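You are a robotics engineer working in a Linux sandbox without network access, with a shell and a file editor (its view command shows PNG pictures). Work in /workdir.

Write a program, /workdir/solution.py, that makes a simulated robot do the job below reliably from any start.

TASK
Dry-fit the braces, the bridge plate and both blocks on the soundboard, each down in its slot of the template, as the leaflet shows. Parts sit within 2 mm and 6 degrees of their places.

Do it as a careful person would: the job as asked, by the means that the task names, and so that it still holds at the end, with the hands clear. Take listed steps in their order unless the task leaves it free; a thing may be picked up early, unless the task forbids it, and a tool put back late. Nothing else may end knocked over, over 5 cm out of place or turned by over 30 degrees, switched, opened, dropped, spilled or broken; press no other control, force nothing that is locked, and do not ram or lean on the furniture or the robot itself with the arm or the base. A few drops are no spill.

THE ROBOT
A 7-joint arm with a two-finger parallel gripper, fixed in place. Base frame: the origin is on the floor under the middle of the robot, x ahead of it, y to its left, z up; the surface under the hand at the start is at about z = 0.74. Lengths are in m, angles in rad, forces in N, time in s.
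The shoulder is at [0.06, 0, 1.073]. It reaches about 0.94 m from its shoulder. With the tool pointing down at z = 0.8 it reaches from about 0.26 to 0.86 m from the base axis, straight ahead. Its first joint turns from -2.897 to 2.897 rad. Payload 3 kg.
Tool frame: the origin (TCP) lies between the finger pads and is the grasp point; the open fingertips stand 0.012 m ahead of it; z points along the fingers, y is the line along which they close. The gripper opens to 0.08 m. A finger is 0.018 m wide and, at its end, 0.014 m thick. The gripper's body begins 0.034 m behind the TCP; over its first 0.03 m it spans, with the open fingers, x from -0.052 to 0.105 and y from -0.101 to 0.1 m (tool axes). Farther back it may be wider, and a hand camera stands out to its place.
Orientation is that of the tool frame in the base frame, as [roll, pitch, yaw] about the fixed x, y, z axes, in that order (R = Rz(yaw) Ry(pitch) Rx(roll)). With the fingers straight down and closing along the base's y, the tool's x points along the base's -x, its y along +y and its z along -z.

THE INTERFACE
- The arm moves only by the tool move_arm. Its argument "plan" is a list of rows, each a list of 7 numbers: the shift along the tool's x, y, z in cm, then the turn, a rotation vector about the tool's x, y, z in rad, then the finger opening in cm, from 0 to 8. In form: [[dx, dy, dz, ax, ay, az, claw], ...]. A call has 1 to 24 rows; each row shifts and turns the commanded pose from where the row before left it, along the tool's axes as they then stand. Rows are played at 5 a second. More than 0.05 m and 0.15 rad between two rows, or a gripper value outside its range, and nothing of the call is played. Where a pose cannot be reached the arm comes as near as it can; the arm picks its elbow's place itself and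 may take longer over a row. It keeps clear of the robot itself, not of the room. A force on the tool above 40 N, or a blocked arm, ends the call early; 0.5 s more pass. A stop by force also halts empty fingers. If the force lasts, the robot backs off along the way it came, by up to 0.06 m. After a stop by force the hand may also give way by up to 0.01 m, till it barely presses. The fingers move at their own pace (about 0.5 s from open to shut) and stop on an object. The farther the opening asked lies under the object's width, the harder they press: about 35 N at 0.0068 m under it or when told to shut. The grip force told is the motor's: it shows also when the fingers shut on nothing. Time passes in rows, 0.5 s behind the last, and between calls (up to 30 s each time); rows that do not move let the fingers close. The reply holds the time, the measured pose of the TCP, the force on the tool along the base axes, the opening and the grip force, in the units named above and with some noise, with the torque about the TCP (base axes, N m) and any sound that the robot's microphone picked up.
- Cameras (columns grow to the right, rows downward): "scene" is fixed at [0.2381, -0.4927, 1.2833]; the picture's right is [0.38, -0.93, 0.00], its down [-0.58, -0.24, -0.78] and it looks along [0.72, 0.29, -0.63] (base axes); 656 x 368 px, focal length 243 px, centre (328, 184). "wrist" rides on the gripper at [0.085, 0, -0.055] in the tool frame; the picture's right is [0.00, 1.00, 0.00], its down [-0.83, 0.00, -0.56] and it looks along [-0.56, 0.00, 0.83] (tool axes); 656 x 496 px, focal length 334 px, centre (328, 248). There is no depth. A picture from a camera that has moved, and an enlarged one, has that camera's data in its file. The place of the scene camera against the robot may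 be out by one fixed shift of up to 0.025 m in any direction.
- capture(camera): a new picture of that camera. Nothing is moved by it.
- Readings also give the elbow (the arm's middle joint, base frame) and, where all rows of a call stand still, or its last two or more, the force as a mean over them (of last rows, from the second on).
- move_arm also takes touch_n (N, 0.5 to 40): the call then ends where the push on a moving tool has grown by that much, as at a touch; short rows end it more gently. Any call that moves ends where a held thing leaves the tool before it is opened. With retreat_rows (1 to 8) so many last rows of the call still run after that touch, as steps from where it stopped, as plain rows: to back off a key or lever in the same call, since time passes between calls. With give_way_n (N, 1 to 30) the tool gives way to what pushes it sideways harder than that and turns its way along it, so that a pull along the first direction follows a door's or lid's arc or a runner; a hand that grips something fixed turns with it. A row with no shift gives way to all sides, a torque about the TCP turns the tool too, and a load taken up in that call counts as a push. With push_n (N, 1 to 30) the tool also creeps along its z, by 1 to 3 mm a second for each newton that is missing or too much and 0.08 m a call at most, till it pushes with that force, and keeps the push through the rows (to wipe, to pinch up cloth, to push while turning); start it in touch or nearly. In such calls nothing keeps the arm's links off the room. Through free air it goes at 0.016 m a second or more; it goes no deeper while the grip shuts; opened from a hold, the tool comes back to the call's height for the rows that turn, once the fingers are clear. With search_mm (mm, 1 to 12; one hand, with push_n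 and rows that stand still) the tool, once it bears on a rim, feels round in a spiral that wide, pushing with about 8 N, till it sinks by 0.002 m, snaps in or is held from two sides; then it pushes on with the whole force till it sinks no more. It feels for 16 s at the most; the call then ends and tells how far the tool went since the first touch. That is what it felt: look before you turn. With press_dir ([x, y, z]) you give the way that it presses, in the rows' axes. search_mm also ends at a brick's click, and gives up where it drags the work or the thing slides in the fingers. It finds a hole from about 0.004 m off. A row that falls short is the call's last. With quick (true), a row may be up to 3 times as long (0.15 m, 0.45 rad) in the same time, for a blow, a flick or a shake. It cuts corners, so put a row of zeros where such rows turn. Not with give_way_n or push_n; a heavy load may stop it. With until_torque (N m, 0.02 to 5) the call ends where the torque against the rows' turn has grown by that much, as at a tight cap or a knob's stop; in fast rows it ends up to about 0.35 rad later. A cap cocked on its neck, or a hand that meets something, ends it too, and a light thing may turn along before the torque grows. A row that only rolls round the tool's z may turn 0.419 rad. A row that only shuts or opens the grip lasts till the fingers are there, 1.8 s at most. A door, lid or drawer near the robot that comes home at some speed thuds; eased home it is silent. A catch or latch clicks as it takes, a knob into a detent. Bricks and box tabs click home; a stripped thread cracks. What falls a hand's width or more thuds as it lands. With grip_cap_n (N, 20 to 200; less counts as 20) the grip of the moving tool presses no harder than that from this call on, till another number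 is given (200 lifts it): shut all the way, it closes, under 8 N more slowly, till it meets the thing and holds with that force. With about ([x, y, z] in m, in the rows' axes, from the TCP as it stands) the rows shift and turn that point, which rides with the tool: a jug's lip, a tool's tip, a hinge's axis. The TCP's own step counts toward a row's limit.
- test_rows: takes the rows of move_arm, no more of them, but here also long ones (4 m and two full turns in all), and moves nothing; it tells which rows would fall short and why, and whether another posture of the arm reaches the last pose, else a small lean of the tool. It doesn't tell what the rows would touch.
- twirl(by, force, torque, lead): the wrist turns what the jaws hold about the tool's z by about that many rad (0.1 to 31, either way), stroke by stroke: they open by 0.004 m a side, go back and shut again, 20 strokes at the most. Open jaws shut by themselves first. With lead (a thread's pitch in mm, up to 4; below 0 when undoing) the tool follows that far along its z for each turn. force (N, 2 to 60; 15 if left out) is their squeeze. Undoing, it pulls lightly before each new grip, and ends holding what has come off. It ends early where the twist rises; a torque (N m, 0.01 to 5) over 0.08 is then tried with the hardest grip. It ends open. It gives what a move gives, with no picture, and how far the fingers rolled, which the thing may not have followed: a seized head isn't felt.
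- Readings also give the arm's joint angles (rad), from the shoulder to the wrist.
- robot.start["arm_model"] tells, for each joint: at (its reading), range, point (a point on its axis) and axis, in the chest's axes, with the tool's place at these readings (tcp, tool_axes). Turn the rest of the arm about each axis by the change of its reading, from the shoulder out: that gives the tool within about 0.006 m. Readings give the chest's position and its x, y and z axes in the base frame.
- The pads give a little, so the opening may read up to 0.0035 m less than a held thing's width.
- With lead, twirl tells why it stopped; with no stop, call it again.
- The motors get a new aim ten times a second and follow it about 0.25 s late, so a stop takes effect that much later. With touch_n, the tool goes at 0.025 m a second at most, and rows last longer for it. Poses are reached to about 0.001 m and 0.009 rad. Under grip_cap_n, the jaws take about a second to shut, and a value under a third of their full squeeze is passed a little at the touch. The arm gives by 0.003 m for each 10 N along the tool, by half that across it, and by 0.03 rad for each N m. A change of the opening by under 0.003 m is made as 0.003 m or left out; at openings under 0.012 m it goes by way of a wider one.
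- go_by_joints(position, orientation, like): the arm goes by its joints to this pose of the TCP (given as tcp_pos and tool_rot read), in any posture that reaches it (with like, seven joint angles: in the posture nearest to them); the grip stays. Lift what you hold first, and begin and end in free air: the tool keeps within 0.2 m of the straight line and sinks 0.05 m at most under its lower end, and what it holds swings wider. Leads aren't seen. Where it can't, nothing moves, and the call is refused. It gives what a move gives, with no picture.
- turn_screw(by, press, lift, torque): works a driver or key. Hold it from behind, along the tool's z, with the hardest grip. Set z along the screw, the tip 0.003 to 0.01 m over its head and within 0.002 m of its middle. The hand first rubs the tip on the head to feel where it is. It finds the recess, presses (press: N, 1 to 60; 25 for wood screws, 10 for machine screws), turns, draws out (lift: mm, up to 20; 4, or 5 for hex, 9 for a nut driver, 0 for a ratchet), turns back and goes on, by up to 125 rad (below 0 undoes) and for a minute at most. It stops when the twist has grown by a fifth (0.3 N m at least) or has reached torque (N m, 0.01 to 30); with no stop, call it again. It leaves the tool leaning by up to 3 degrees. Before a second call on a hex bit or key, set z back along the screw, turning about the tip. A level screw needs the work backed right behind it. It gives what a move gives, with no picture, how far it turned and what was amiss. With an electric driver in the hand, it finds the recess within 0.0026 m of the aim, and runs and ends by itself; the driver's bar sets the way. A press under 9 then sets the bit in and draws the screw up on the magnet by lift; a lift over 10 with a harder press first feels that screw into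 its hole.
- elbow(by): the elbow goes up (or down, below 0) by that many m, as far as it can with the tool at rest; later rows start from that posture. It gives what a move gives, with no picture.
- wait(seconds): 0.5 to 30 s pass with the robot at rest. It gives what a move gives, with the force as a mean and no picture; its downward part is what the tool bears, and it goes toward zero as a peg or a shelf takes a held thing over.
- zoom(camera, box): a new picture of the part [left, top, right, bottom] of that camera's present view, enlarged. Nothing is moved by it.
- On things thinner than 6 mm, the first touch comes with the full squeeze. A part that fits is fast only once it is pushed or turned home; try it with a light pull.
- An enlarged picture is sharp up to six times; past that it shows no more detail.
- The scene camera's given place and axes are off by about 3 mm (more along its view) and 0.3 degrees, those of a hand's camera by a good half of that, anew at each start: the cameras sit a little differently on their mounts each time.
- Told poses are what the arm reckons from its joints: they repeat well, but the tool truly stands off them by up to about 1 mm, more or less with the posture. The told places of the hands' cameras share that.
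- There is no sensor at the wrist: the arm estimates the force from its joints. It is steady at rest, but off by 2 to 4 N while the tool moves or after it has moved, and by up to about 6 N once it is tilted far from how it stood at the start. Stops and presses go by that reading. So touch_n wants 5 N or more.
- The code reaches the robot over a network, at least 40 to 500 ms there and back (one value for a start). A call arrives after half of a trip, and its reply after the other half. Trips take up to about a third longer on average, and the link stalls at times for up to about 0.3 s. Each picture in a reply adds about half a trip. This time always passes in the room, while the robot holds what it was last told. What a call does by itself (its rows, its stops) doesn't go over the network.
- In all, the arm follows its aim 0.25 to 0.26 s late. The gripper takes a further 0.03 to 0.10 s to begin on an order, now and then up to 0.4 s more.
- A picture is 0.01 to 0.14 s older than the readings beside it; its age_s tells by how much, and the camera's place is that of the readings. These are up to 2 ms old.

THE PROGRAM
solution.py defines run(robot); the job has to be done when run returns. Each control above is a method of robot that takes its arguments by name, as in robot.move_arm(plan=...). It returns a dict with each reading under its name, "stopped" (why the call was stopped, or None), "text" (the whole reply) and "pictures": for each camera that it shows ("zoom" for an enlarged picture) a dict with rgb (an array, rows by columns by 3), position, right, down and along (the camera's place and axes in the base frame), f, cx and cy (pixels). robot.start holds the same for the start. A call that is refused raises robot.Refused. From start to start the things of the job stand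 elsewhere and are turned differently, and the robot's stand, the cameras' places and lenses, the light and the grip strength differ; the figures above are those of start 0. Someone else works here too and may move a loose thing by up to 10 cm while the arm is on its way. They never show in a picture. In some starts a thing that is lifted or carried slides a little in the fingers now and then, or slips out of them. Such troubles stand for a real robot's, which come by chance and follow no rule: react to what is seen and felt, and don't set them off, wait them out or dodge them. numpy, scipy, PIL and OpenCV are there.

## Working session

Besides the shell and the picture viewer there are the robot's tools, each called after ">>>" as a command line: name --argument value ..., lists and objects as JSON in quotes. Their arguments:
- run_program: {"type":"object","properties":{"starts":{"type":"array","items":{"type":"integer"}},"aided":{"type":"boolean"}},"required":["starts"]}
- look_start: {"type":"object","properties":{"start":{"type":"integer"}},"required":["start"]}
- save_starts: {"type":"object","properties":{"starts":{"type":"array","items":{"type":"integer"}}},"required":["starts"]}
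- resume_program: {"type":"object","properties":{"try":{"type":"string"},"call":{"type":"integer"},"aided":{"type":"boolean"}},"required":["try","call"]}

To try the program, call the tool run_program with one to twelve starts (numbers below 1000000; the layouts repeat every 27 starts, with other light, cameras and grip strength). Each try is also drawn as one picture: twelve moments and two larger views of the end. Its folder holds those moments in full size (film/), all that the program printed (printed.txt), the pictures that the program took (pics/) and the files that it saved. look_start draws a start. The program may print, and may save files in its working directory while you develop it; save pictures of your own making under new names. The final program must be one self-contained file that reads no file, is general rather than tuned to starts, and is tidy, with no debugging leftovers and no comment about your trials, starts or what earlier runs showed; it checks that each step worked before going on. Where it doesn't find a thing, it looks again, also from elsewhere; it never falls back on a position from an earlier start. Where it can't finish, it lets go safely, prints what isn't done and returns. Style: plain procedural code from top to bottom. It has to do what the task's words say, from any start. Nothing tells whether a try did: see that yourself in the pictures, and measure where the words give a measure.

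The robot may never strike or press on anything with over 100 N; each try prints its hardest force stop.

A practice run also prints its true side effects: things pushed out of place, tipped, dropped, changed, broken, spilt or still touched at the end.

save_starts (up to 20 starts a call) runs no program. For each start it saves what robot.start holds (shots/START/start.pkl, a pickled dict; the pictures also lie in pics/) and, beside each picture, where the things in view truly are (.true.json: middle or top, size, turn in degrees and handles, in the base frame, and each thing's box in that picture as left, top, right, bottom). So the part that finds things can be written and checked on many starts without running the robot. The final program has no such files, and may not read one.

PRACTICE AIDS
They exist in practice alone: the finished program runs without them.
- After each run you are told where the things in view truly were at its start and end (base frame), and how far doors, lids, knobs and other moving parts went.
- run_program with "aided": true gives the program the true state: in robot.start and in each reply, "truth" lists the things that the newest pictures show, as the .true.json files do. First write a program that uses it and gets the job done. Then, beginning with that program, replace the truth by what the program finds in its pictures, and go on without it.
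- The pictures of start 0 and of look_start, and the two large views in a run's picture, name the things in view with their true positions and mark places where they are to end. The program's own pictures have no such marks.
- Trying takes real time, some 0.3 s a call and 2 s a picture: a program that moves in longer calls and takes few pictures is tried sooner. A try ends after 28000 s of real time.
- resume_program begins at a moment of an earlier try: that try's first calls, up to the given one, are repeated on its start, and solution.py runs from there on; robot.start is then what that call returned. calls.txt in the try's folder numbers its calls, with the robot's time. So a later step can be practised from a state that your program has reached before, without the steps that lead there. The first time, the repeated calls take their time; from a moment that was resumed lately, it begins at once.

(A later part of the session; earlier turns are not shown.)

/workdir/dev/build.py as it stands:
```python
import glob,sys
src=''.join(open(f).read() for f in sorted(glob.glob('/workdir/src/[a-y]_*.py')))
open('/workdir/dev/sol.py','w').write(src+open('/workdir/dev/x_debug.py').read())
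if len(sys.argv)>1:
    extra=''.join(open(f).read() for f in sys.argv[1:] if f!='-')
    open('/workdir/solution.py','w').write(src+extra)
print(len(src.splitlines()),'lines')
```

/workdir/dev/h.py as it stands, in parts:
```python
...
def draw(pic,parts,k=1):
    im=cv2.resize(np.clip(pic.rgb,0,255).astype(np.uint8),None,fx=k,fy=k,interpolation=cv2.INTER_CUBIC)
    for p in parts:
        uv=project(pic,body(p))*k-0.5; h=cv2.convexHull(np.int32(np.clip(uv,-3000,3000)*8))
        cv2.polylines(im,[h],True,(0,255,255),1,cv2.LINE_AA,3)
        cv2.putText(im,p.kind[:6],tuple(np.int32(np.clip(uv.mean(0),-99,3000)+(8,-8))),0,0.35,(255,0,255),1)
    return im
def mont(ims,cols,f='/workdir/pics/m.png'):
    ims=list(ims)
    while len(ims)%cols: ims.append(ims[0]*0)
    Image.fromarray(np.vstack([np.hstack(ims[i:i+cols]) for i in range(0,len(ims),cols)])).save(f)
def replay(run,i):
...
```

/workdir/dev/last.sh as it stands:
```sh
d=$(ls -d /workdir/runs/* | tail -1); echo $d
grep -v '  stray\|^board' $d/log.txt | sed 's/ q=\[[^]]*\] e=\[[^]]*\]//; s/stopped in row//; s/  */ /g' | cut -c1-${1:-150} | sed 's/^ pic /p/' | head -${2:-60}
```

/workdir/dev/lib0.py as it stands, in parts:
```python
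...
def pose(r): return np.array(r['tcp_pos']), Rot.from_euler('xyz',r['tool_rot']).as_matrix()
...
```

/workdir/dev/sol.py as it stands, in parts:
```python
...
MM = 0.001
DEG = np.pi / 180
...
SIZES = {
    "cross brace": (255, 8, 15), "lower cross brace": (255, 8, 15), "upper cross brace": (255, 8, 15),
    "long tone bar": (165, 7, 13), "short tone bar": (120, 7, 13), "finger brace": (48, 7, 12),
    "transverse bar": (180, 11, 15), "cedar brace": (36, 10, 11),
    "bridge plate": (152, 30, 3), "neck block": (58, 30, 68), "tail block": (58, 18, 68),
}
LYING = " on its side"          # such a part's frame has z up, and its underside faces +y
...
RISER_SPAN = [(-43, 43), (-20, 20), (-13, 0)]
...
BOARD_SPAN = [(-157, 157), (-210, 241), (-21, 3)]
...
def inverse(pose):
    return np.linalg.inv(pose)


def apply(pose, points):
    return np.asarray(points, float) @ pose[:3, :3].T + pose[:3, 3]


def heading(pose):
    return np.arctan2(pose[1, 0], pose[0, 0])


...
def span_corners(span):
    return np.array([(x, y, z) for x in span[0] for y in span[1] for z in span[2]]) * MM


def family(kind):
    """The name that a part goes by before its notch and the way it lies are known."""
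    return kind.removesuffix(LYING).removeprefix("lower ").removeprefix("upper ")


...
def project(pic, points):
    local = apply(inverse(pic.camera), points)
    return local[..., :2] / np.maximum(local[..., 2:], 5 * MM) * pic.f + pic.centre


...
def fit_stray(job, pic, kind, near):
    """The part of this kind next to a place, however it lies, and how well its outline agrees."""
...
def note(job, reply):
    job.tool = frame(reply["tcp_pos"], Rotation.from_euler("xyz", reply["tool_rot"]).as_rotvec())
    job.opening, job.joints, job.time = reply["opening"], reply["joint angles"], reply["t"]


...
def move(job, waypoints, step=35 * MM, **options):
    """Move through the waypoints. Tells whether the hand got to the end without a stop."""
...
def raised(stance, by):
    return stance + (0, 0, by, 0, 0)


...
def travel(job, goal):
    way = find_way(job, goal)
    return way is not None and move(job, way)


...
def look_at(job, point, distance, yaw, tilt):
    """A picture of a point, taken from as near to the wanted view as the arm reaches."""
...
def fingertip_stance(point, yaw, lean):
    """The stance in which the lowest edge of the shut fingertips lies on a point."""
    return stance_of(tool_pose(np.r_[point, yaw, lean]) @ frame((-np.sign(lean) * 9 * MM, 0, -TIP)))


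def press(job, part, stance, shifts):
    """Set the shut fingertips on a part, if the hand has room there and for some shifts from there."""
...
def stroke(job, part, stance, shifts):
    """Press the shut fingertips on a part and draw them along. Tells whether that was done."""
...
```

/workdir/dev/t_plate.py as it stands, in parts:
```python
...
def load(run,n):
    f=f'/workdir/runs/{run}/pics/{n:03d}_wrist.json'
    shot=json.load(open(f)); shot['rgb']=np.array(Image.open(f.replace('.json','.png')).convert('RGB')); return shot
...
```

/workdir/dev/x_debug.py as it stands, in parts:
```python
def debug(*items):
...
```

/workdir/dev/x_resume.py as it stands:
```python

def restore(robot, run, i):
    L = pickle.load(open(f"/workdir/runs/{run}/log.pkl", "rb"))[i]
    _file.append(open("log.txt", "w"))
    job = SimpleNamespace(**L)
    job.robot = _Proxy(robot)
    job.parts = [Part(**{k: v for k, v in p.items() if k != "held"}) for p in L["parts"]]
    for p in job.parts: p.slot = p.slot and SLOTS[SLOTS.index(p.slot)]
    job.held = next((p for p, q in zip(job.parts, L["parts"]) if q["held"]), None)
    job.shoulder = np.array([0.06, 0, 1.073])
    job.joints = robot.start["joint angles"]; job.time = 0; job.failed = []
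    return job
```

>>> resume_program --try "034_start0" --call 162 --aided true

```text
start 0: the program ran to its end; ended at 449 s after 11 calls; force stops 0; side effects: none; picture: runs/041_start0/film.png
truly, at the start (base frame, m): lower cross brace middle [0.686, 0.226, 0.748], turned -2.0 degrees; upper cross brace middle [0.714, 0.257, 0.747], turned 0.0 degrees; transverse bar middle [0.781, 0.196, 0.747], turned 1.0 degrees; long tone bar middle [0.578, 0.323, 0.746], turned 7.0 degrees; short tone bar middle [0.559, 0.387, 0.746], turned -23.0 degrees; finger brace middle [0.581, -0.326, 0.746], turned -5.0 degrees; finger brace middle [0.721, -0.358, 0.746], turned -16.0 degrees; finger brace middle [0.498, -0.336, 0.746], turned -3.0 degrees; finger brace middle [0.624, -0.375, 0.746], turned 30.0 degrees; finger brace middle [0.624, -0.481, 0.746], turned -17.0 degrees; finger brace middle [0.62, -0.442, 0.746], turned -11.0 degrees; cedar brace middle [0.501, -0.427, 0.745], turned -21.0 degrees; cedar brace middle [0.535, -0.465, 0.745], turned -22.0 degrees; cedar brace middle [0.52, -0.509, 0.745], turned 7.0 degrees; cedar brace middle [0.675, -0.554, 0.745], turned 10.0 degrees; neck block middle [0.823, -0.347, 0.774], turned -93.0 degrees
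truly, at the end (base frame, m): lower cross brace middle [0.635, -0.055, 0.768], turned -45.0 degrees; upper cross brace middle [0.696, -0.055, 0.768], turned -135.0 degrees; transverse bar middle [0.781, 0.196, 0.747], turned 1.0 degrees; long tone bar middle [0.67, 0.041, 0.767], turned 13.0 degrees; short tone bar middle [0.613, 0.404, 0.743], turned -28.0 degrees; finger brace middle [0.581, -0.326, 0.746], turned -5.0 degrees; finger brace middle [0.721, -0.358, 0.746], turned -16.0 degrees; finger brace middle [0.498, -0.336, 0.746], turned -3.0 degrees; finger brace middle [0.624, -0.375, 0.746], turned 30.0 degrees; finger brace middle [0.624, -0.481, 0.746], turned -17.0 degrees; finger brace middle [0.62, -0.442, 0.746], turned -11.0 degrees; cedar brace middle [0.501, -0.427, 0.745], turned -21.0 degrees; cedar brace middle [0.535, -0.465, 0.745], turned -22.0 degrees; cedar brace middle [0.52, -0.509, 0.745], turned 7.0 degrees; cedar brace middle [0.675, -0.554, 0.745], turned 10.0 degrees; neck block middle [0.823, -0.347, 0.774], turned -93.0 degrees
```

```bash
cd /workdir; dev/last.sh 330 900 | grep -A12 'CRASH'; dev/last.sh 330 900 | grep 'XX'; tail -1 runs/041*/calls.txt; cd dev; cat > a.py <<'EOF'
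from h import *
job,pic=replay('041_start0',2)
im=draw(pic,job.parts,2)
uv=project(pic,apply(job.riser,span_corners(RISER_SPAN)))*2
for p in uv: cv2.circle(im,tuple(np.int32(p)),3,(255,0,0),-1)
mont([im],1)
EOF
python3 a.py
```

```text
XX riser [97.0 -409.8 -8.0 | -0.0 -0.0 14.0]
XX cedar brace [-98.4 -37.1 -13.0 | -0.0 0.0 -3.8]
XX cedar brace [-238.5 46.1 -13.1 | 0.0 -0.0 -8.0]
XX cedar brace [-212.6 84.8 -13.1 | 0.0 0.0 144.0]
XX tail block [7.9 84.8 -13.6 | -0.0 -0.0 139.8]
XX cedar brace [-236.7 130.6 -13.1 | 0.0 0.0 146.3]
XX neck block [93.8 130.0 -13.1 | -0.0 0.0 162.5]
XX finger brace [-132.5 45.8 -13.0 | 0.0 0.0 148.6]
XX finger brace [-126.3 85.0 -13.0 | 0.0 0.0 154.8]
XX finger brace [-106.2 150.7 -13.0 | 0.0 0.0 16.1]
XX finger brace [-7.4 142.8 -13.0 | 0.0 0.0 149.9]
XX finger brace [-219.4 217.9 -13.0 | -0.0 0.0 163.3]
XX finger brace [-135.7 207.9 -13.0 | 0.0 0.0 161.2]
XX transverse bar [188.6 665.6 -13.0 | 0.0 0.0 -13.2]
XX short tone bar on its side [80.1 937.2 -12.9 | -0.0 0.0 -41.9]
173 449.3 s capture
```

View /workdir/pics/m.png

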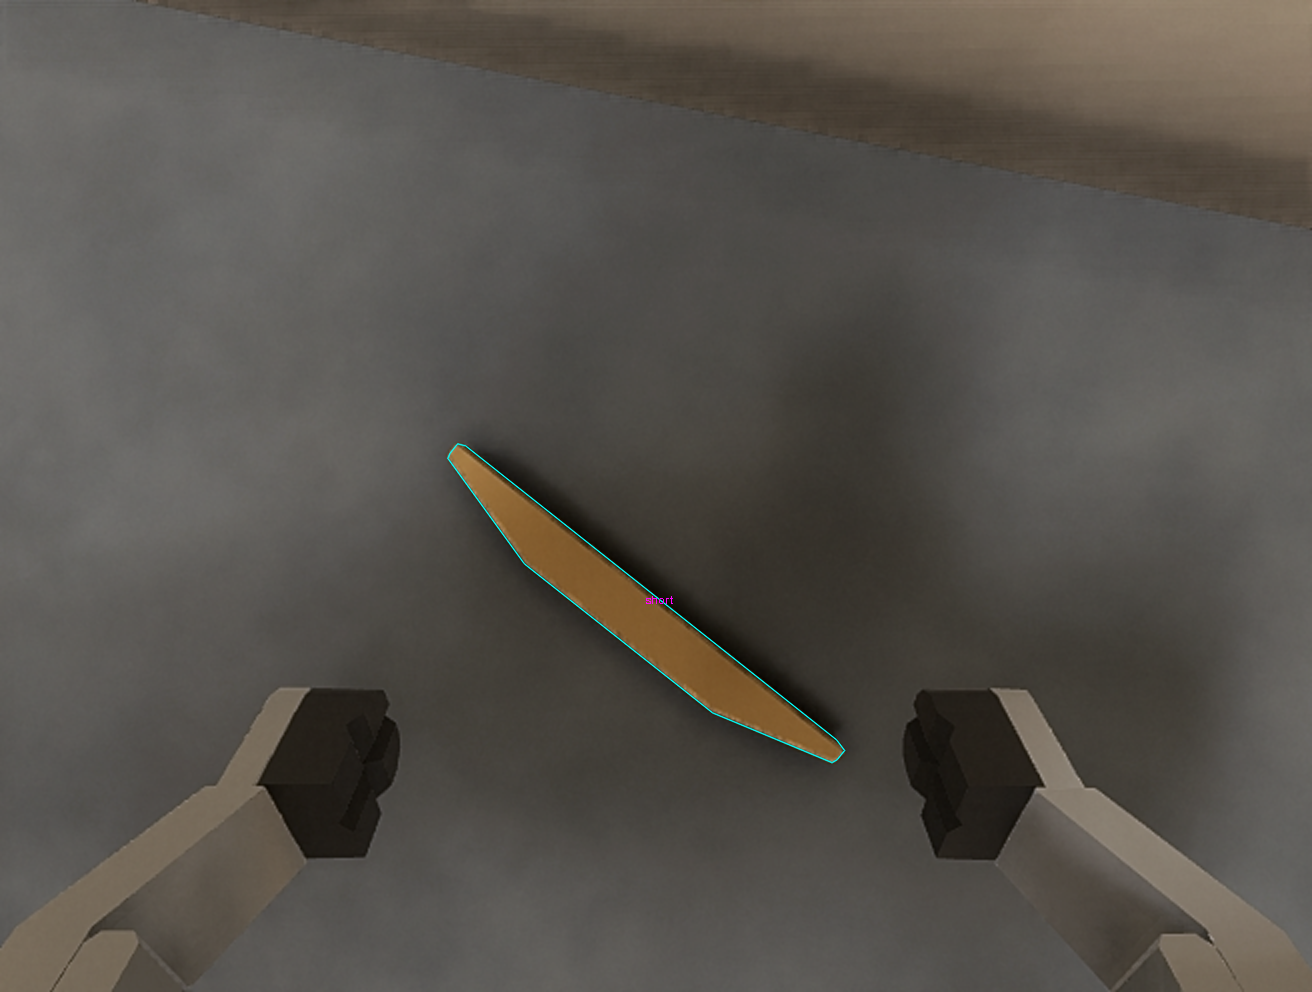

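```bash
cd /workdir/dev; python3 - <<'EOF'
import pickle; print(len(pickle.load(open('/workdir/runs/041_start0/log.pkl','rb'))))
EOF
ls ../runs/041_start0/pics | tail -4; tail -5 ../runs/041_start0/log.txt | cut -c1-200
```

```text
3
210_wrist.json
210_wrist.png
211_wrist.json
211_wrist.png
  stray short tone bar on its side 0 [-51.1 489.0 -21.0 | -0.0 -0.0 -27.6] 1.00 1.00
  stray short tone bar on its side 0 [-51.4 489.1 -19.9 | -0.5 -1.0 -27.5] 1.00 1.00
  stray short tone bar 0 [-49.3 491.3 -21.0 | -0.0 -0.0 152.4] 1.00 0.54
  stray short tone bar 0 [-48.3 489.8 -18.9 | 1.9 -3.4 152.3] 1.00 0.47
  pic 2
```

```bash
cd /workdir; cat > dev/x_exp.py <<'EOF'

def run(robot):
    job = restore(robot, "041_start0", 2)
    note(job, robot.start)
    spot = np.array([0.61, 0.405, 0.74])
    def find():
        job.parts = [p for p in job.parts if family(p.kind) != "short tone bar"]
        part = fit_stray(job, look_at(job, spot, 0.17, 1.0, 0), "short tone bar", spot)[0]
        job.parts.append(part); spot[:2] = part.pose[:2, 3]
        return part
    part = find()
    for inset, pre, step, lean in [(i, p, s, l) for p, s, l in ((1.5, 2, -12), (1.5, 2, -17), (0.8, 2, -14)) for i in (3, 4, 5, 6)]:
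        if LYING not in part.kind:
            across = part.pose[:3, 1] * -np.sign(part.pose[1, 1])
            stroke(job, part, fingertip_stance(part.pose[:3, 3] + (0, 0, 0.013), 90 * DEG, 0), [across * 0.02])
            part = find()
        if part.pose[1, 3] > 0.39:
            across = part.pose[:3, 1] * -np.sign(part.pose[1, 1])
            stroke(job, part, fingertip_stance(part.pose[:3, 3] + (0, 0, 0.007), 90 * DEG, 0), [across * 0.03])
            part = find()
        _, width, height = np.array(SIZES[part.kind]) * MM
        point = (0, width / 2 + (18 * np.cos(lean * DEG) - inset) * MM, height + (18 - inset) * MM * np.sin(lean * DEG))
        stance = fingertip_stance(apply(part.pose, point), heading(part.pose) + 90 * DEG, lean * DEG)
        shift = part.pose[:3, 1] * 16 * MM
        before = part.pose
        if press(job, part, stance, [shift]):
            pressed = raised(stance, job.tool[2, 3] - stance[2] - pre * MM)
            dz = job.tool[2, 3] - stance[2]
            move(job, [pressed, pressed + np.r_[shift, 0, 0]], step * MM)
            move(job, [raised(job.stance, 45 * MM)], 10 * MM)
            part = find()
            debug("XX", inset, pre, step, lean, dz / MM, part.kind, inverse(before) @ part.pose)
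        else:
            debug("XX no press")
EOF
python3 dev/build.py dev/x_debug.py dev/x_resume.py dev/x_exp.py
```

```text
1402 lines
```

>>> resume_program --try "041_start0" --call 173 --aided true

```text
start 0: the program ran to its end; ended at 583 s after 63 calls; force stops 0; side effects: none; picture: runs/042_start0/film.png
truly, at the start (base frame, m): lower cross brace middle [0.686, 0.226, 0.748], turned -2.0 degrees; upper cross brace middle [0.714, 0.257, 0.747], turned 0.0 degrees; transverse bar middle [0.781, 0.196, 0.747], turned 1.0 degrees; long tone bar middle [0.578, 0.323, 0.746], turned 7.0 degrees; short tone bar middle [0.559, 0.387, 0.746], turned -23.0 degrees; finger brace middle [0.581, -0.326, 0.746], turned -5.0 degrees; finger brace middle [0.721, -0.358, 0.746], turned -16.0 degrees; finger brace middle [0.498, -0.336, 0.746], turned -3.0 degrees; finger brace middle [0.624, -0.375, 0.746], turned 30.0 degrees; finger brace middle [0.624, -0.481, 0.746], turned -17.0 degrees; finger brace middle [0.62, -0.442, 0.746], turned -11.0 degrees; cedar brace middle [0.501, -0.427, 0.745], turned -21.0 degrees; cedar brace middle [0.535, -0.465, 0.745], turned -22.0 degrees; cedar brace middle [0.52, -0.509, 0.745], turned 7.0 degrees; cedar brace middle [0.675, -0.554, 0.745], turned 10.0 degrees; neck block middle [0.823, -0.347, 0.774], turned -93.0 degrees
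truly, at the end (base frame, m): lower cross brace middle [0.635, -0.055, 0.768], turned -45.0 degrees; upper cross brace middle [0.696, -0.055, 0.768], turned -135.0 degrees; transverse bar middle [0.781, 0.196, 0.747], turned 1.0 degrees; long tone bar middle [0.67, 0.041, 0.767], turned 13.0 degrees; short tone bar middle [0.601, 0.379, 0.743], turned -28.0 degrees; finger brace middle [0.581, -0.326, 0.746], turned -5.0 degrees; finger brace middle [0.721, -0.358, 0.746], turned -16.0 degrees; finger brace middle [0.498, -0.336, 0.746], turned -3.0 degrees; finger brace middle [0.624, -0.375, 0.746], turned 30.0 degrees; finger brace middle [0.624, -0.481, 0.746], turned -17.0 degrees; finger brace middle [0.62, -0.442, 0.746], turned -11.0 degrees; cedar brace middle [0.501, -0.427, 0.745], turned -21.0 degrees; cedar brace middle [0.535, -0.465, 0.745], turned -22.0 degrees; cedar brace middle [0.52, -0.509, 0.745], turned 7.0 degrees; cedar brace middle [0.675, -0.554, 0.745], turned 10.0 degrees; neck block middle [0.823, -0.347, 0.774], turned -93.0 degrees
```

```bash
cd /workdir; dev/last.sh 330 900 | grep -A12 'CRASH'; dev/last.sh 330 900 | grep 'XX\|STOP<'
```

```text
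XX 3 1.50 2 -12 -0.29 short tone bar on its side [0.1 0.0 -0.0 | -0.0 0.0 -0.2]
XX 4 1.50 2 -12 -0.10 short tone bar on its side [0.0 0.2 0.0 | -0.0 -0.0 -0.1]
XX 5 1.50 2 -12 0.09 short tone bar on its side [0.4 -0.6 -0.0 | 0.0 0.0 0.1]
XX 6 1.50 2 -12 0.09 short tone bar on its side [-0.7 2.2 0.0 | -0.0 -0.0 0.5]
XX no press
XX no press
XX no press
XX 6 1.50 2 -17 -0.10 short tone bar on its side [-0.1 -1.5 -0.0 | 0.0 0.0 -0.1]
XX 3 0.80 2 -14 0.11 short tone bar on its side [-0.3 1.0 0.0 | -0.0 -0.0 -0.0]
XX 4 0.80 2 -14 0.37 short tone bar on its side [0.3 0.3 -0.0 | 0.0 0.0 -0.3]
XX 5 0.80 2 -14 0.02 short tone bar on its side [0.7 0.8 0.0 | -0.0 -0.0 -0.5]
XX 6 0.80 2 -14 -0.02 short tone bar on its side [0.5 0.6 0.0 | -0.0 -0.0 0.3]
```

```bash
cd /workdir/dev; cat > a.py <<'EOF'
from h import *
ims=[]
for i in (0,2):
    job,pic=replay('027_start0',i+1)
    im=draw(pic,job.parts,1)
    uv=project(pic,apply(job.board,span_corners(BOARD_SPAN)))
    for p in uv: cv2.circle(im,tuple(np.int32(p)),2,(255,0,0),-1)
    ims.append(im)
mont(ims,2)
EOF
python3 a.py
```

```text
(no output)
```

View /workdir/pics/m.png

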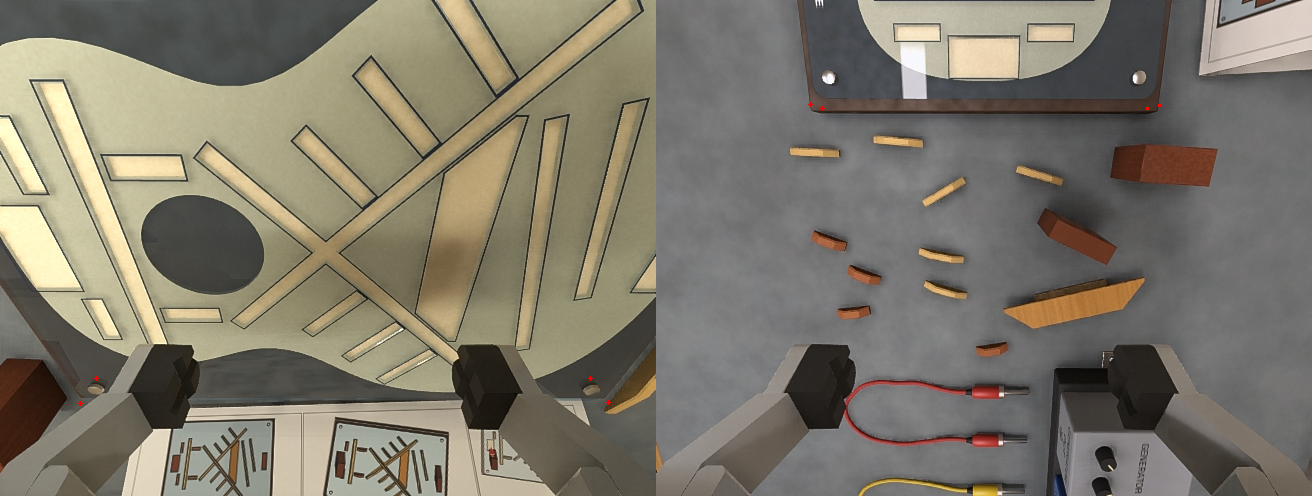

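```bash
cd /workdir; cat > dev/x_exp.py <<'EOF'

def run(robot):
    job = restore(robot, "041_start0", 2)
    note(job, robot.start)
    spot = np.array([0.61, 0.405, 0.74])
    def find():
        job.parts = [p for p in job.parts if family(p.kind) != "short tone bar"]
        part = fit_stray(job, look_at(job, spot, 0.17, 1.0, 0), "short tone bar", spot)[0]
        job.parts.append(part); spot[:2] = part.pose[:2, 3]
        return part
    part = find()
    for inset, pre, step in [(i, p, s) for p, s in ((1.5, 2), (2.5, 2), (1.5, 4)) for i in (2, 3, 4, 5)]:
        if LYING not in part.kind:
            across = part.pose[:3, 1] * -np.sign(part.pose[1, 1])
            stroke(job, part, fingertip_stance(part.pose[:3, 3] + (0, 0, 0.013), 90 * DEG, 0), [across * 0.02])
            part = find()
        if part.pose[1, 3] > 0.39:
            across = part.pose[:3, 1] * -np.sign(part.pose[1, 1])
            stroke(job, part, fingertip_stance(part.pose[:3, 3] + (0, 0, 0.007), 90 * DEG, 0), [across * 0.03])
            part = find()
        _, width, height = np.array(SIZES[part.kind]) * MM
        stance = fingertip_stance(apply(part.pose, (0, width / 2 - (inset + 20) * MM, height)), heading(part.pose), 0)
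        shift = part.pose[:3, 1] * 16 * MM
        before = part.pose
        job.claw = 0.04
        if travel(job, raised(stance, 15 * MM)) and not move(job, [raised(stance, -10 * MM)], MM, touch_n=6):
            pressed = raised(stance, job.tool[2, 3] - stance[2] - pre * MM)
            dz = job.tool[2, 3] - stance[2]
            move(job, [pressed, pressed + np.r_[shift, 0, 0]], step * MM)
            move(job, [raised(job.stance, 45 * MM)], 10 * MM)
            part = find()
            debug("XX", inset, pre, step, dz / MM, part.kind, inverse(before) @ part.pose)
        else:
            debug("XX no press")
EOF
python3 dev/build.py dev/x_debug.py dev/x_resume.py dev/x_exp.py
```

```text
1402 lines
```

>>> resume_program --try "041_start0" --call 173 --aided true

```text
start 0: the program ran to its end; ended at 681 s after 87 calls; force stops 0; side effects: none; picture: runs/043_start0/film.png
truly, at the start (base frame, m): lower cross brace middle [0.686, 0.226, 0.748], turned -2.0 degrees; upper cross brace middle [0.714, 0.257, 0.747], turned 0.0 degrees; transverse bar middle [0.781, 0.196, 0.747], turned 1.0 degrees; long tone bar middle [0.578, 0.323, 0.746], turned 7.0 degrees; short tone bar middle [0.559, 0.387, 0.746], turned -23.0 degrees; finger brace middle [0.581, -0.326, 0.746], turned -5.0 degrees; finger brace middle [0.721, -0.358, 0.746], turned -16.0 degrees; finger brace middle [0.498, -0.336, 0.746], turned -3.0 degrees; finger brace middle [0.624, -0.375, 0.746], turned 30.0 degrees; finger brace middle [0.624, -0.481, 0.746], turned -17.0 degrees; finger brace middle [0.62, -0.442, 0.746], turned -11.0 degrees; cedar brace middle [0.501, -0.427, 0.745], turned -21.0 degrees; cedar brace middle [0.535, -0.465, 0.745], turned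 -22.0 degrees; cedar brace middle [0.52, -0.509, 0.745], turned 7.0 degrees; cedar brace middle [0.675, -0.554, 0.745], turned 10.0 degrees; neck block middle [0.823, -0.347, 0.774], turned -93.0 degrees
truly, at the end (base frame, m): lower cross brace middle [0.635, -0.055, 0.768], turned -45.0 degrees; upper cross brace middle [0.696, -0.055, 0.768], turned -135.0 degrees; transverse bar middle [0.781, 0.196, 0.747], turned 1.0 degrees; long tone bar middle [0.67, 0.041, 0.767], turned 13.0 degrees; short tone bar middle [0.606, 0.383, 0.743], turned -28.0 degrees; finger brace middle [0.581, -0.326, 0.746], turned -5.0 degrees; finger brace middle [0.721, -0.358, 0.746], turned -16.0 degrees; finger brace middle [0.498, -0.336, 0.746], turned -3.0 degrees; finger brace middle [0.624, -0.375, 0.746], turned 30.0 degrees; finger brace middle [0.624, -0.481, 0.746], turned -17.0 degrees; finger brace middle [0.62, -0.442, 0.746], turned -11.0 degrees; cedar brace middle [0.501, -0.427, 0.745], turned -21.0 degrees; cedar brace middle [0.535, -0.465, 0.745], turned -22.0 degrees; cedar brace middle [0.52, -0.509, 0.745], turned 7.0 degrees; cedar brace middle [0.675, -0.554, 0.745], turned 10.0 degrees; neck block middle [0.823, -0.347, 0.774], turned -93.0 degrees
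```

```bash
cd /workdir; dev/last.sh 330 900 | grep -A12 'CRASH'; dev/last.sh 330 900 | grep 'XX\|STOP<'
```

```text
XX 2 1.50 2 0.10 short tone bar on its side [-0.1 0.5 -0.0 | -0.0 0.0 -0.1]
XX 3 1.50 2 -0.00 short tone bar on its side [-0.0 1.6 0.0 | 0.0 -0.0 1.0]
XX 4 1.50 2 0.40 short tone bar on its side [0.5 -0.0 -0.0 | 0.0 0.0 -0.1]
XX 5 1.50 2 0.00 short tone bar on its side [-0.1 1.8 0.0 | -0.0 -0.0 -0.6]
XX 2 2.50 2 -0.00 short tone bar [-0.5 6.4 0.0 | -0.0 -0.0 179.9]
XX 3 2.50 2 0.20 short tone bar on its side [-0.1 -0.5 0.0 | -0.0 0.0 -0.1]
XX 4 2.50 2 0.20 short tone bar on its side [0.3 -0.6 0.0 | 0.0 -0.0 -0.1]
XX 5 2.50 2 -0.00 short tone bar on its side [1.7 2.0 -0.0 | -0.0 0.0 -0.7]
XX 2 1.50 4 0.30 short tone bar on its side [0.1 -0.2 -0.0 | -0.0 -0.0 0.2]
XX 3 1.50 4 -0.10 short tone bar on its side [0.6 0.2 0.0 | 0.0 -0.0 0.5]
XX 4 1.50 4 0.20 short tone bar on its side [-0.4 1.8 -0.0 | 0.0 0.0 0.0]
XX 5 1.50 4 0.10 short tone bar on its side [1.1 4.1 -0.0 | -0.0 -0.0 0.2]
```

```bash
cd /workdir; cat > dev/x_exp.py <<'EOF'

def run(robot):
    job = restore(robot, "041_start0", 2)
    note(job, robot.start)
    spot = np.array([0.61, 0.405, 0.74])
    def find():
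        job.parts = [p for p in job.parts if family(p.kind) != "short tone bar"]
        part = fit_stray(job, look_at(job, spot, 0.17, 1.0, 0), "short tone bar", spot)[0]
        job.parts.append(part); spot[:2] = part.pose[:2, 3]
        return part
    part = find()
    for inset, path, lean in [(i, p, l) for p, l in ((((4, -1), (8, -2.5), (11, -4.5), (18, -4.5)), 10), (((3, -2), (6, -4.5), (9, -5), (18, -5)), 10), (((6, -1), (12, -4.5), (20, -4.5)), 6), (((0, -4), (18, -4.5)), 6)) for i in (2.6, 3.2, 3.8, 4.4, 5)]:
        if LYING not in part.kind:
            across = part.pose[:3, 1] * -np.sign(part.pose[1, 1])
            stroke(job, part, fingertip_stance(part.pose[:3, 3] + (0, 0, 0.013), 90 * DEG, 0), [across * 0.02])
            part = find()
        if part.pose[1, 3] > 0.405:
            across = part.pose[:3, 1] * -np.sign(part.pose[1, 1])
            stroke(job, part, fingertip_stance(part.pose[:3, 3] + (0, 0, 0.007), 90 * DEG, 0), [across * 0.015])
            part = find()
        _, width, height = np.array(SIZES[part.kind]) * MM
        stance = fingertip_stance(apply(part.pose, (0, width / 2 - inset * MM, height)), heading(part.pose) + 90 * DEG, lean * DEG)
        shifts = [(part.pose[:3, 1] * a + (0, 0, b)) * MM for a, b in path]
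        before = part.pose
        if press(job, part, stance, shifts):
            pressed = raised(stance, job.tool[2, 3] - stance[2])
            move(job, [raised(pressed, -MM)] + [pressed + np.r_[s, 0, 0] for s in shifts], 7 * MM)
            move(job, [raised(job.stance, 45 * MM)], 10 * MM)
            part = find()
            debug("XX", inset, path[0], part.kind, inverse(before) @ part.pose)
        else:
            debug("XX no press")
EOF
python3 dev/build.py dev/x_debug.py dev/x_resume.py dev/x_exp.py
```

```text
1402 lines
```

>>> resume_program --try "041_start0" --call 173 --aided true

```text
start 0: the program ran to its end; ended at 768 s after 153 calls; force stops 0; side effects: none; picture: runs/044_start0/film.png
truly, at the start (base frame, m): lower cross brace middle [0.686, 0.226, 0.748], turned -2.0 degrees; upper cross brace middle [0.714, 0.257, 0.747], turned 0.0 degrees; transverse bar middle [0.781, 0.196, 0.747], turned 1.0 degrees; long tone bar middle [0.578, 0.323, 0.746], turned 7.0 degrees; short tone bar middle [0.559, 0.387, 0.746], turned -23.0 degrees; finger brace middle [0.581, -0.326, 0.746], turned -5.0 degrees; finger brace middle [0.721, -0.358, 0.746], turned -16.0 degrees; finger brace middle [0.498, -0.336, 0.746], turned -3.0 degrees; finger brace middle [0.624, -0.375, 0.746], turned 30.0 degrees; finger brace middle [0.624, -0.481, 0.746], turned -17.0 degrees; finger brace middle [0.62, -0.442, 0.746], turned -11.0 degrees; cedar brace middle [0.501, -0.427, 0.745], turned -21.0 degrees; cedar brace middle [0.535, -0.465, 0.745], turned -22.0 degrees; cedar brace middle [0.52, -0.509, 0.745], turned 7.0 degrees; cedar brace middle [0.675, -0.554, 0.745], turned 10.0 degrees; neck block middle [0.823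, -0.347, 0.774], turned -93.0 degrees
truly, at the end (base frame, m): lower cross brace middle [0.635, -0.055, 0.768], turned -45.0 degrees; upper cross brace middle [0.696, -0.055, 0.768], turned -135.0 degrees; transverse bar middle [0.781, 0.196, 0.747], turned 1.0 degrees; long tone bar middle [0.67, 0.041, 0.767], turned 13.0 degrees; short tone bar middle [0.617, 0.402, 0.743], turned -25.0 degrees; finger brace middle [0.581, -0.326, 0.746], turned -5.0 degrees; finger brace middle [0.721, -0.358, 0.746], turned -16.0 degrees; finger brace middle [0.498, -0.336, 0.746], turned -3.0 degrees; finger brace middle [0.624, -0.375, 0.746], turned 30.0 degrees; finger brace middle [0.624, -0.481, 0.746], turned -17.0 degrees; finger brace middle [0.62, -0.442, 0.746], turned -11.0 degrees; cedar brace middle [0.501, -0.427, 0.745], turned -21.0 degrees; cedar brace middle [0.535, -0.465, 0.745], turned -22.0 degrees; cedar brace middle [0.52, -0.509, 0.745], turned 7.0 degrees; cedar brace middle [0.675, -0.554, 0.745], turned 10.0 degrees; neck block middle [0.823, -0.347, 0.774], turned -93.0 degrees
```

```bash
cd /workdir; dev/last.sh 330 900 | grep -A12 'CRASH'; dev/last.sh 330 900 | grep 'XX\|STOP<'
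```

```text
XX 2.60 (4, -1) short tone bar on its side [-0.0 1.9 0.0 | -0.0 -0.0 -0.5]
XX 3.20 (4, -1) short tone bar on its side [0.3 2.0 0.0 | -0.0 -0.0 0.5]
XX 3.80 (4, -1) short tone bar on its side [0.5 -0.2 -0.0 | 0.0 0.0 -0.1]
XX 4.40 (4, -1) short tone bar on its side [0.9 2.6 -0.0 | 0.0 -0.0 0.2]
XX 5 (4, -1) short tone bar on its side [-0.6 4.7 -0.0 | -0.0 -0.0 0.1]
XX 2.60 (3, -2) short tone bar [-0.1 6.2 0.0 | 0.0 0.0 -179.9]
XX 3.20 (3, -2) short tone bar [0.4 6.0 -0.0 | 0.0 0.0 -179.9]
XX 3.80 (3, -2) short tone bar on its side [-0.8 4.0 -0.0 | -0.0 0.0 -0.3]
XX 4.40 (3, -2) short tone bar on its side [1.1 5.9 -0.0 | -0.0 -0.0 0.1]
XX 5 (3, -2) short tone bar on its side [0.7 6.8 -0.0 | -0.0 -0.0 -0.6]
XX 2.60 (6, -1) short tone bar on its side [1.3 0.6 0.0 | -0.0 -0.0 0.3]
XX 3.20 (6, -1) short tone bar on its side [0.6 -0.2 0.0 | 0.0 -0.0 0.4]
XX 3.80 (6, -1) short tone bar on its side [1.2 1.6 -0.0 | -0.0 0.0 0.4]
XX 4.40 (6, -1) short tone bar on its side [0.4 1.3 -0.0 | -0.0 -0.0 0.4]
XX 5 (6, -1) short tone bar on its side [-0.0 2.2 -0.0 | 0.0 0.0 -0.5]
XX 2.60 (0, -4) short tone bar on its side [0.8 0.7 0.0 | 0.0 -0.0 0.3]
XX 3.20 (0, -4) short tone bar on its side [-0.4 0.5 -0.0 | 0.0 0.0 0.7]
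XX 3.80 (0, -4) short tone bar on its side [0.5 -0.3 0.0 | -0.0 -0.0 0.4]
XX 4.40 (0, -4) short tone bar on its side [0.6 5.7 -0.0 | -0.0 0.0 0.3]
XX 5 (0, -4) short tone bar on its side [0.9 6.6 0.0 | 0.0 -0.0 0.9]
```

```bash
cd /workdir; python3 - <<'EOF'
import re
p='dev/x_exp.py'; s=open(p).read()
a=s.index("    for inset, path, lean in"); b=s.index("\n",a)
s=s[:a]+"    for inset, path, lean in [(i, p, l) for p, l in ((((3, -2), (6, -4.5), (9, -5), (18, -5)), 10), (((2.5, -2.5), (5, -5), (7.5, -6), (18, -6)), 10), (((3, -3), (6, -6), (9, -6), (18, -6)), 5)) for i in (2.2, 2.6, 2.9, 3.2, 3.6)]:"+s[b:]
open(p,'w').write(s)
EOF
python3 dev/build.py dev/x_debug.py dev/x_resume.py dev/x_exp.py
```

```text
1402 lines
```

>>> resume_program --try "041_start0" --call 173 --aided true

```text
start 0: the program ran to its end; ended at 682 s after 111 calls; force stops 1, the hardest at 40 N; side effects: none; picture: runs/045_start0/film.png
truly, at the start (base frame, m): lower cross brace middle [0.686, 0.226, 0.748], turned -2.0 degrees; upper cross brace middle [0.714, 0.257, 0.747], turned 0.0 degrees; transverse bar middle [0.781, 0.196, 0.747], turned 1.0 degrees; long tone bar middle [0.578, 0.323, 0.746], turned 7.0 degrees; short tone bar middle [0.559, 0.387, 0.746], turned -23.0 degrees; finger brace middle [0.581, -0.326, 0.746], turned -5.0 degrees; finger brace middle [0.721, -0.358, 0.746], turned -16.0 degrees; finger brace middle [0.498, -0.336, 0.746], turned -3.0 degrees; finger brace middle [0.624, -0.375, 0.746], turned 30.0 degrees; finger brace middle [0.624, -0.481, 0.746], turned -17.0 degrees; finger brace middle [0.62, -0.442, 0.746], turned -11.0 degrees; cedar brace middle [0.501, -0.427, 0.745], turned -21.0 degrees; cedar brace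 middle [0.535, -0.465, 0.745], turned -22.0 degrees; cedar brace middle [0.52, -0.509, 0.745], turned 7.0 degrees; cedar brace middle [0.675, -0.554, 0.745], turned 10.0 degrees; neck block middle [0.823, -0.347, 0.774], turned -93.0 degrees
truly, at the end (base frame, m): lower cross brace middle [0.635, -0.055, 0.768], turned -45.0 degrees; upper cross brace middle [0.696, -0.055, 0.768], turned -135.0 degrees; transverse bar middle [0.781, 0.196, 0.747], turned 1.0 degrees; long tone bar middle [0.67, 0.041, 0.767], turned 13.0 degrees; short tone bar middle [0.597, 0.369, 0.743], turned -22.0 degrees; finger brace middle [0.581, -0.326, 0.746], turned -5.0 degrees; finger brace middle [0.721, -0.358, 0.746], turned -16.0 degrees; finger brace middle [0.498, -0.336, 0.746], turned -3.0 degrees; finger brace middle [0.624, -0.375, 0.746], turned 30.0 degrees; finger brace middle [0.624, -0.481, 0.746], turned -17.0 degrees; finger brace middle [0.62, -0.442, 0.746], turned -11.0 degrees; cedar brace middle [0.501, -0.427, 0.745], turned -21.0 degrees; cedar brace middle [0.535, -0.465, 0.745], turned -22.0 degrees; cedar brace middle [0.52, -0.509, 0.745], turned 7.0 degrees; cedar brace middle [0.675, -0.554, 0.745], turned 10.0 degrees; neck block middle [0.823, -0.347, 0.774], turned -93.0 degrees
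```

```bash
cd /workdir; dev/last.sh 330 900 | grep -A12 'CRASH'; dev/last.sh 330 900 | grep 'XX\|STOP<'
```

```text
XX 2.20 (3, -2) short tone bar on its side [-0.1 0.2 -0.0 | -0.0 -0.0 -1.4]
XX 2.60 (3, -2) short tone bar [-0.1 7.3 0.0 | -0.0 0.0 -179.8]
XX 2.90 (3, -2) short tone bar on its side [0.7 -0.2 -0.0 | -0.0 -0.0 0.8]
XX 3.20 (3, -2) short tone bar on its side [0.2 2.1 0.0 | -0.0 -0.0 0.2]
XX 3.60 (3, -2) short tone bar on its side [-0.0 -0.4 -0.0 | 0.0 0.0 0.4]
XX 2.20 (2.5, -2.5) short tone bar on its side [0.0 -0.4 0.0 | 0.0 0.0 0.1]
XX 2.60 (2.5, -2.5) short tone bar on its side [0.4 0.1 0.0 | -0.0 0.0 1.2]
XX 2.90 (2.5, -2.5) short tone bar on its side [-0.0 -2.9 -0.0 | 0.0 -0.0 0.6]
XX 3.20 (2.5, -2.5) short tone bar on its side [-0.4 -7.7 0.0 | 0.0 0.0 -1.8]
XX 3.60 (2.5, -2.5) short tone bar on its side [0.4 -1.2 0.0 | -0.0 -0.0 0.5]
XX 2.20 (3, -3) short tone bar on its side [-0.0 0.0 -0.0 | 0.0 0.0 0.1]
STOP<5: the force on the tool passed its limit at >
XX 2.60 (3, -3) short tone bar on its side [-0.1 0.3 0.0 | -0.0 -0.0 0.4]
XX 2.90 (3, -3) short tone bar [-0.2 3.8 0.0 | 0.0 -0.0 179.8]
XX 3.20 (3, -3) short tone bar on its side [1.1 -0.6 0.0 | -0.0 -0.0 2.3]
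XX 3.60 (3, -3) short tone bar on its side [0.2 -7.0 -0.0 | -0.0 0.0 1.4]
```

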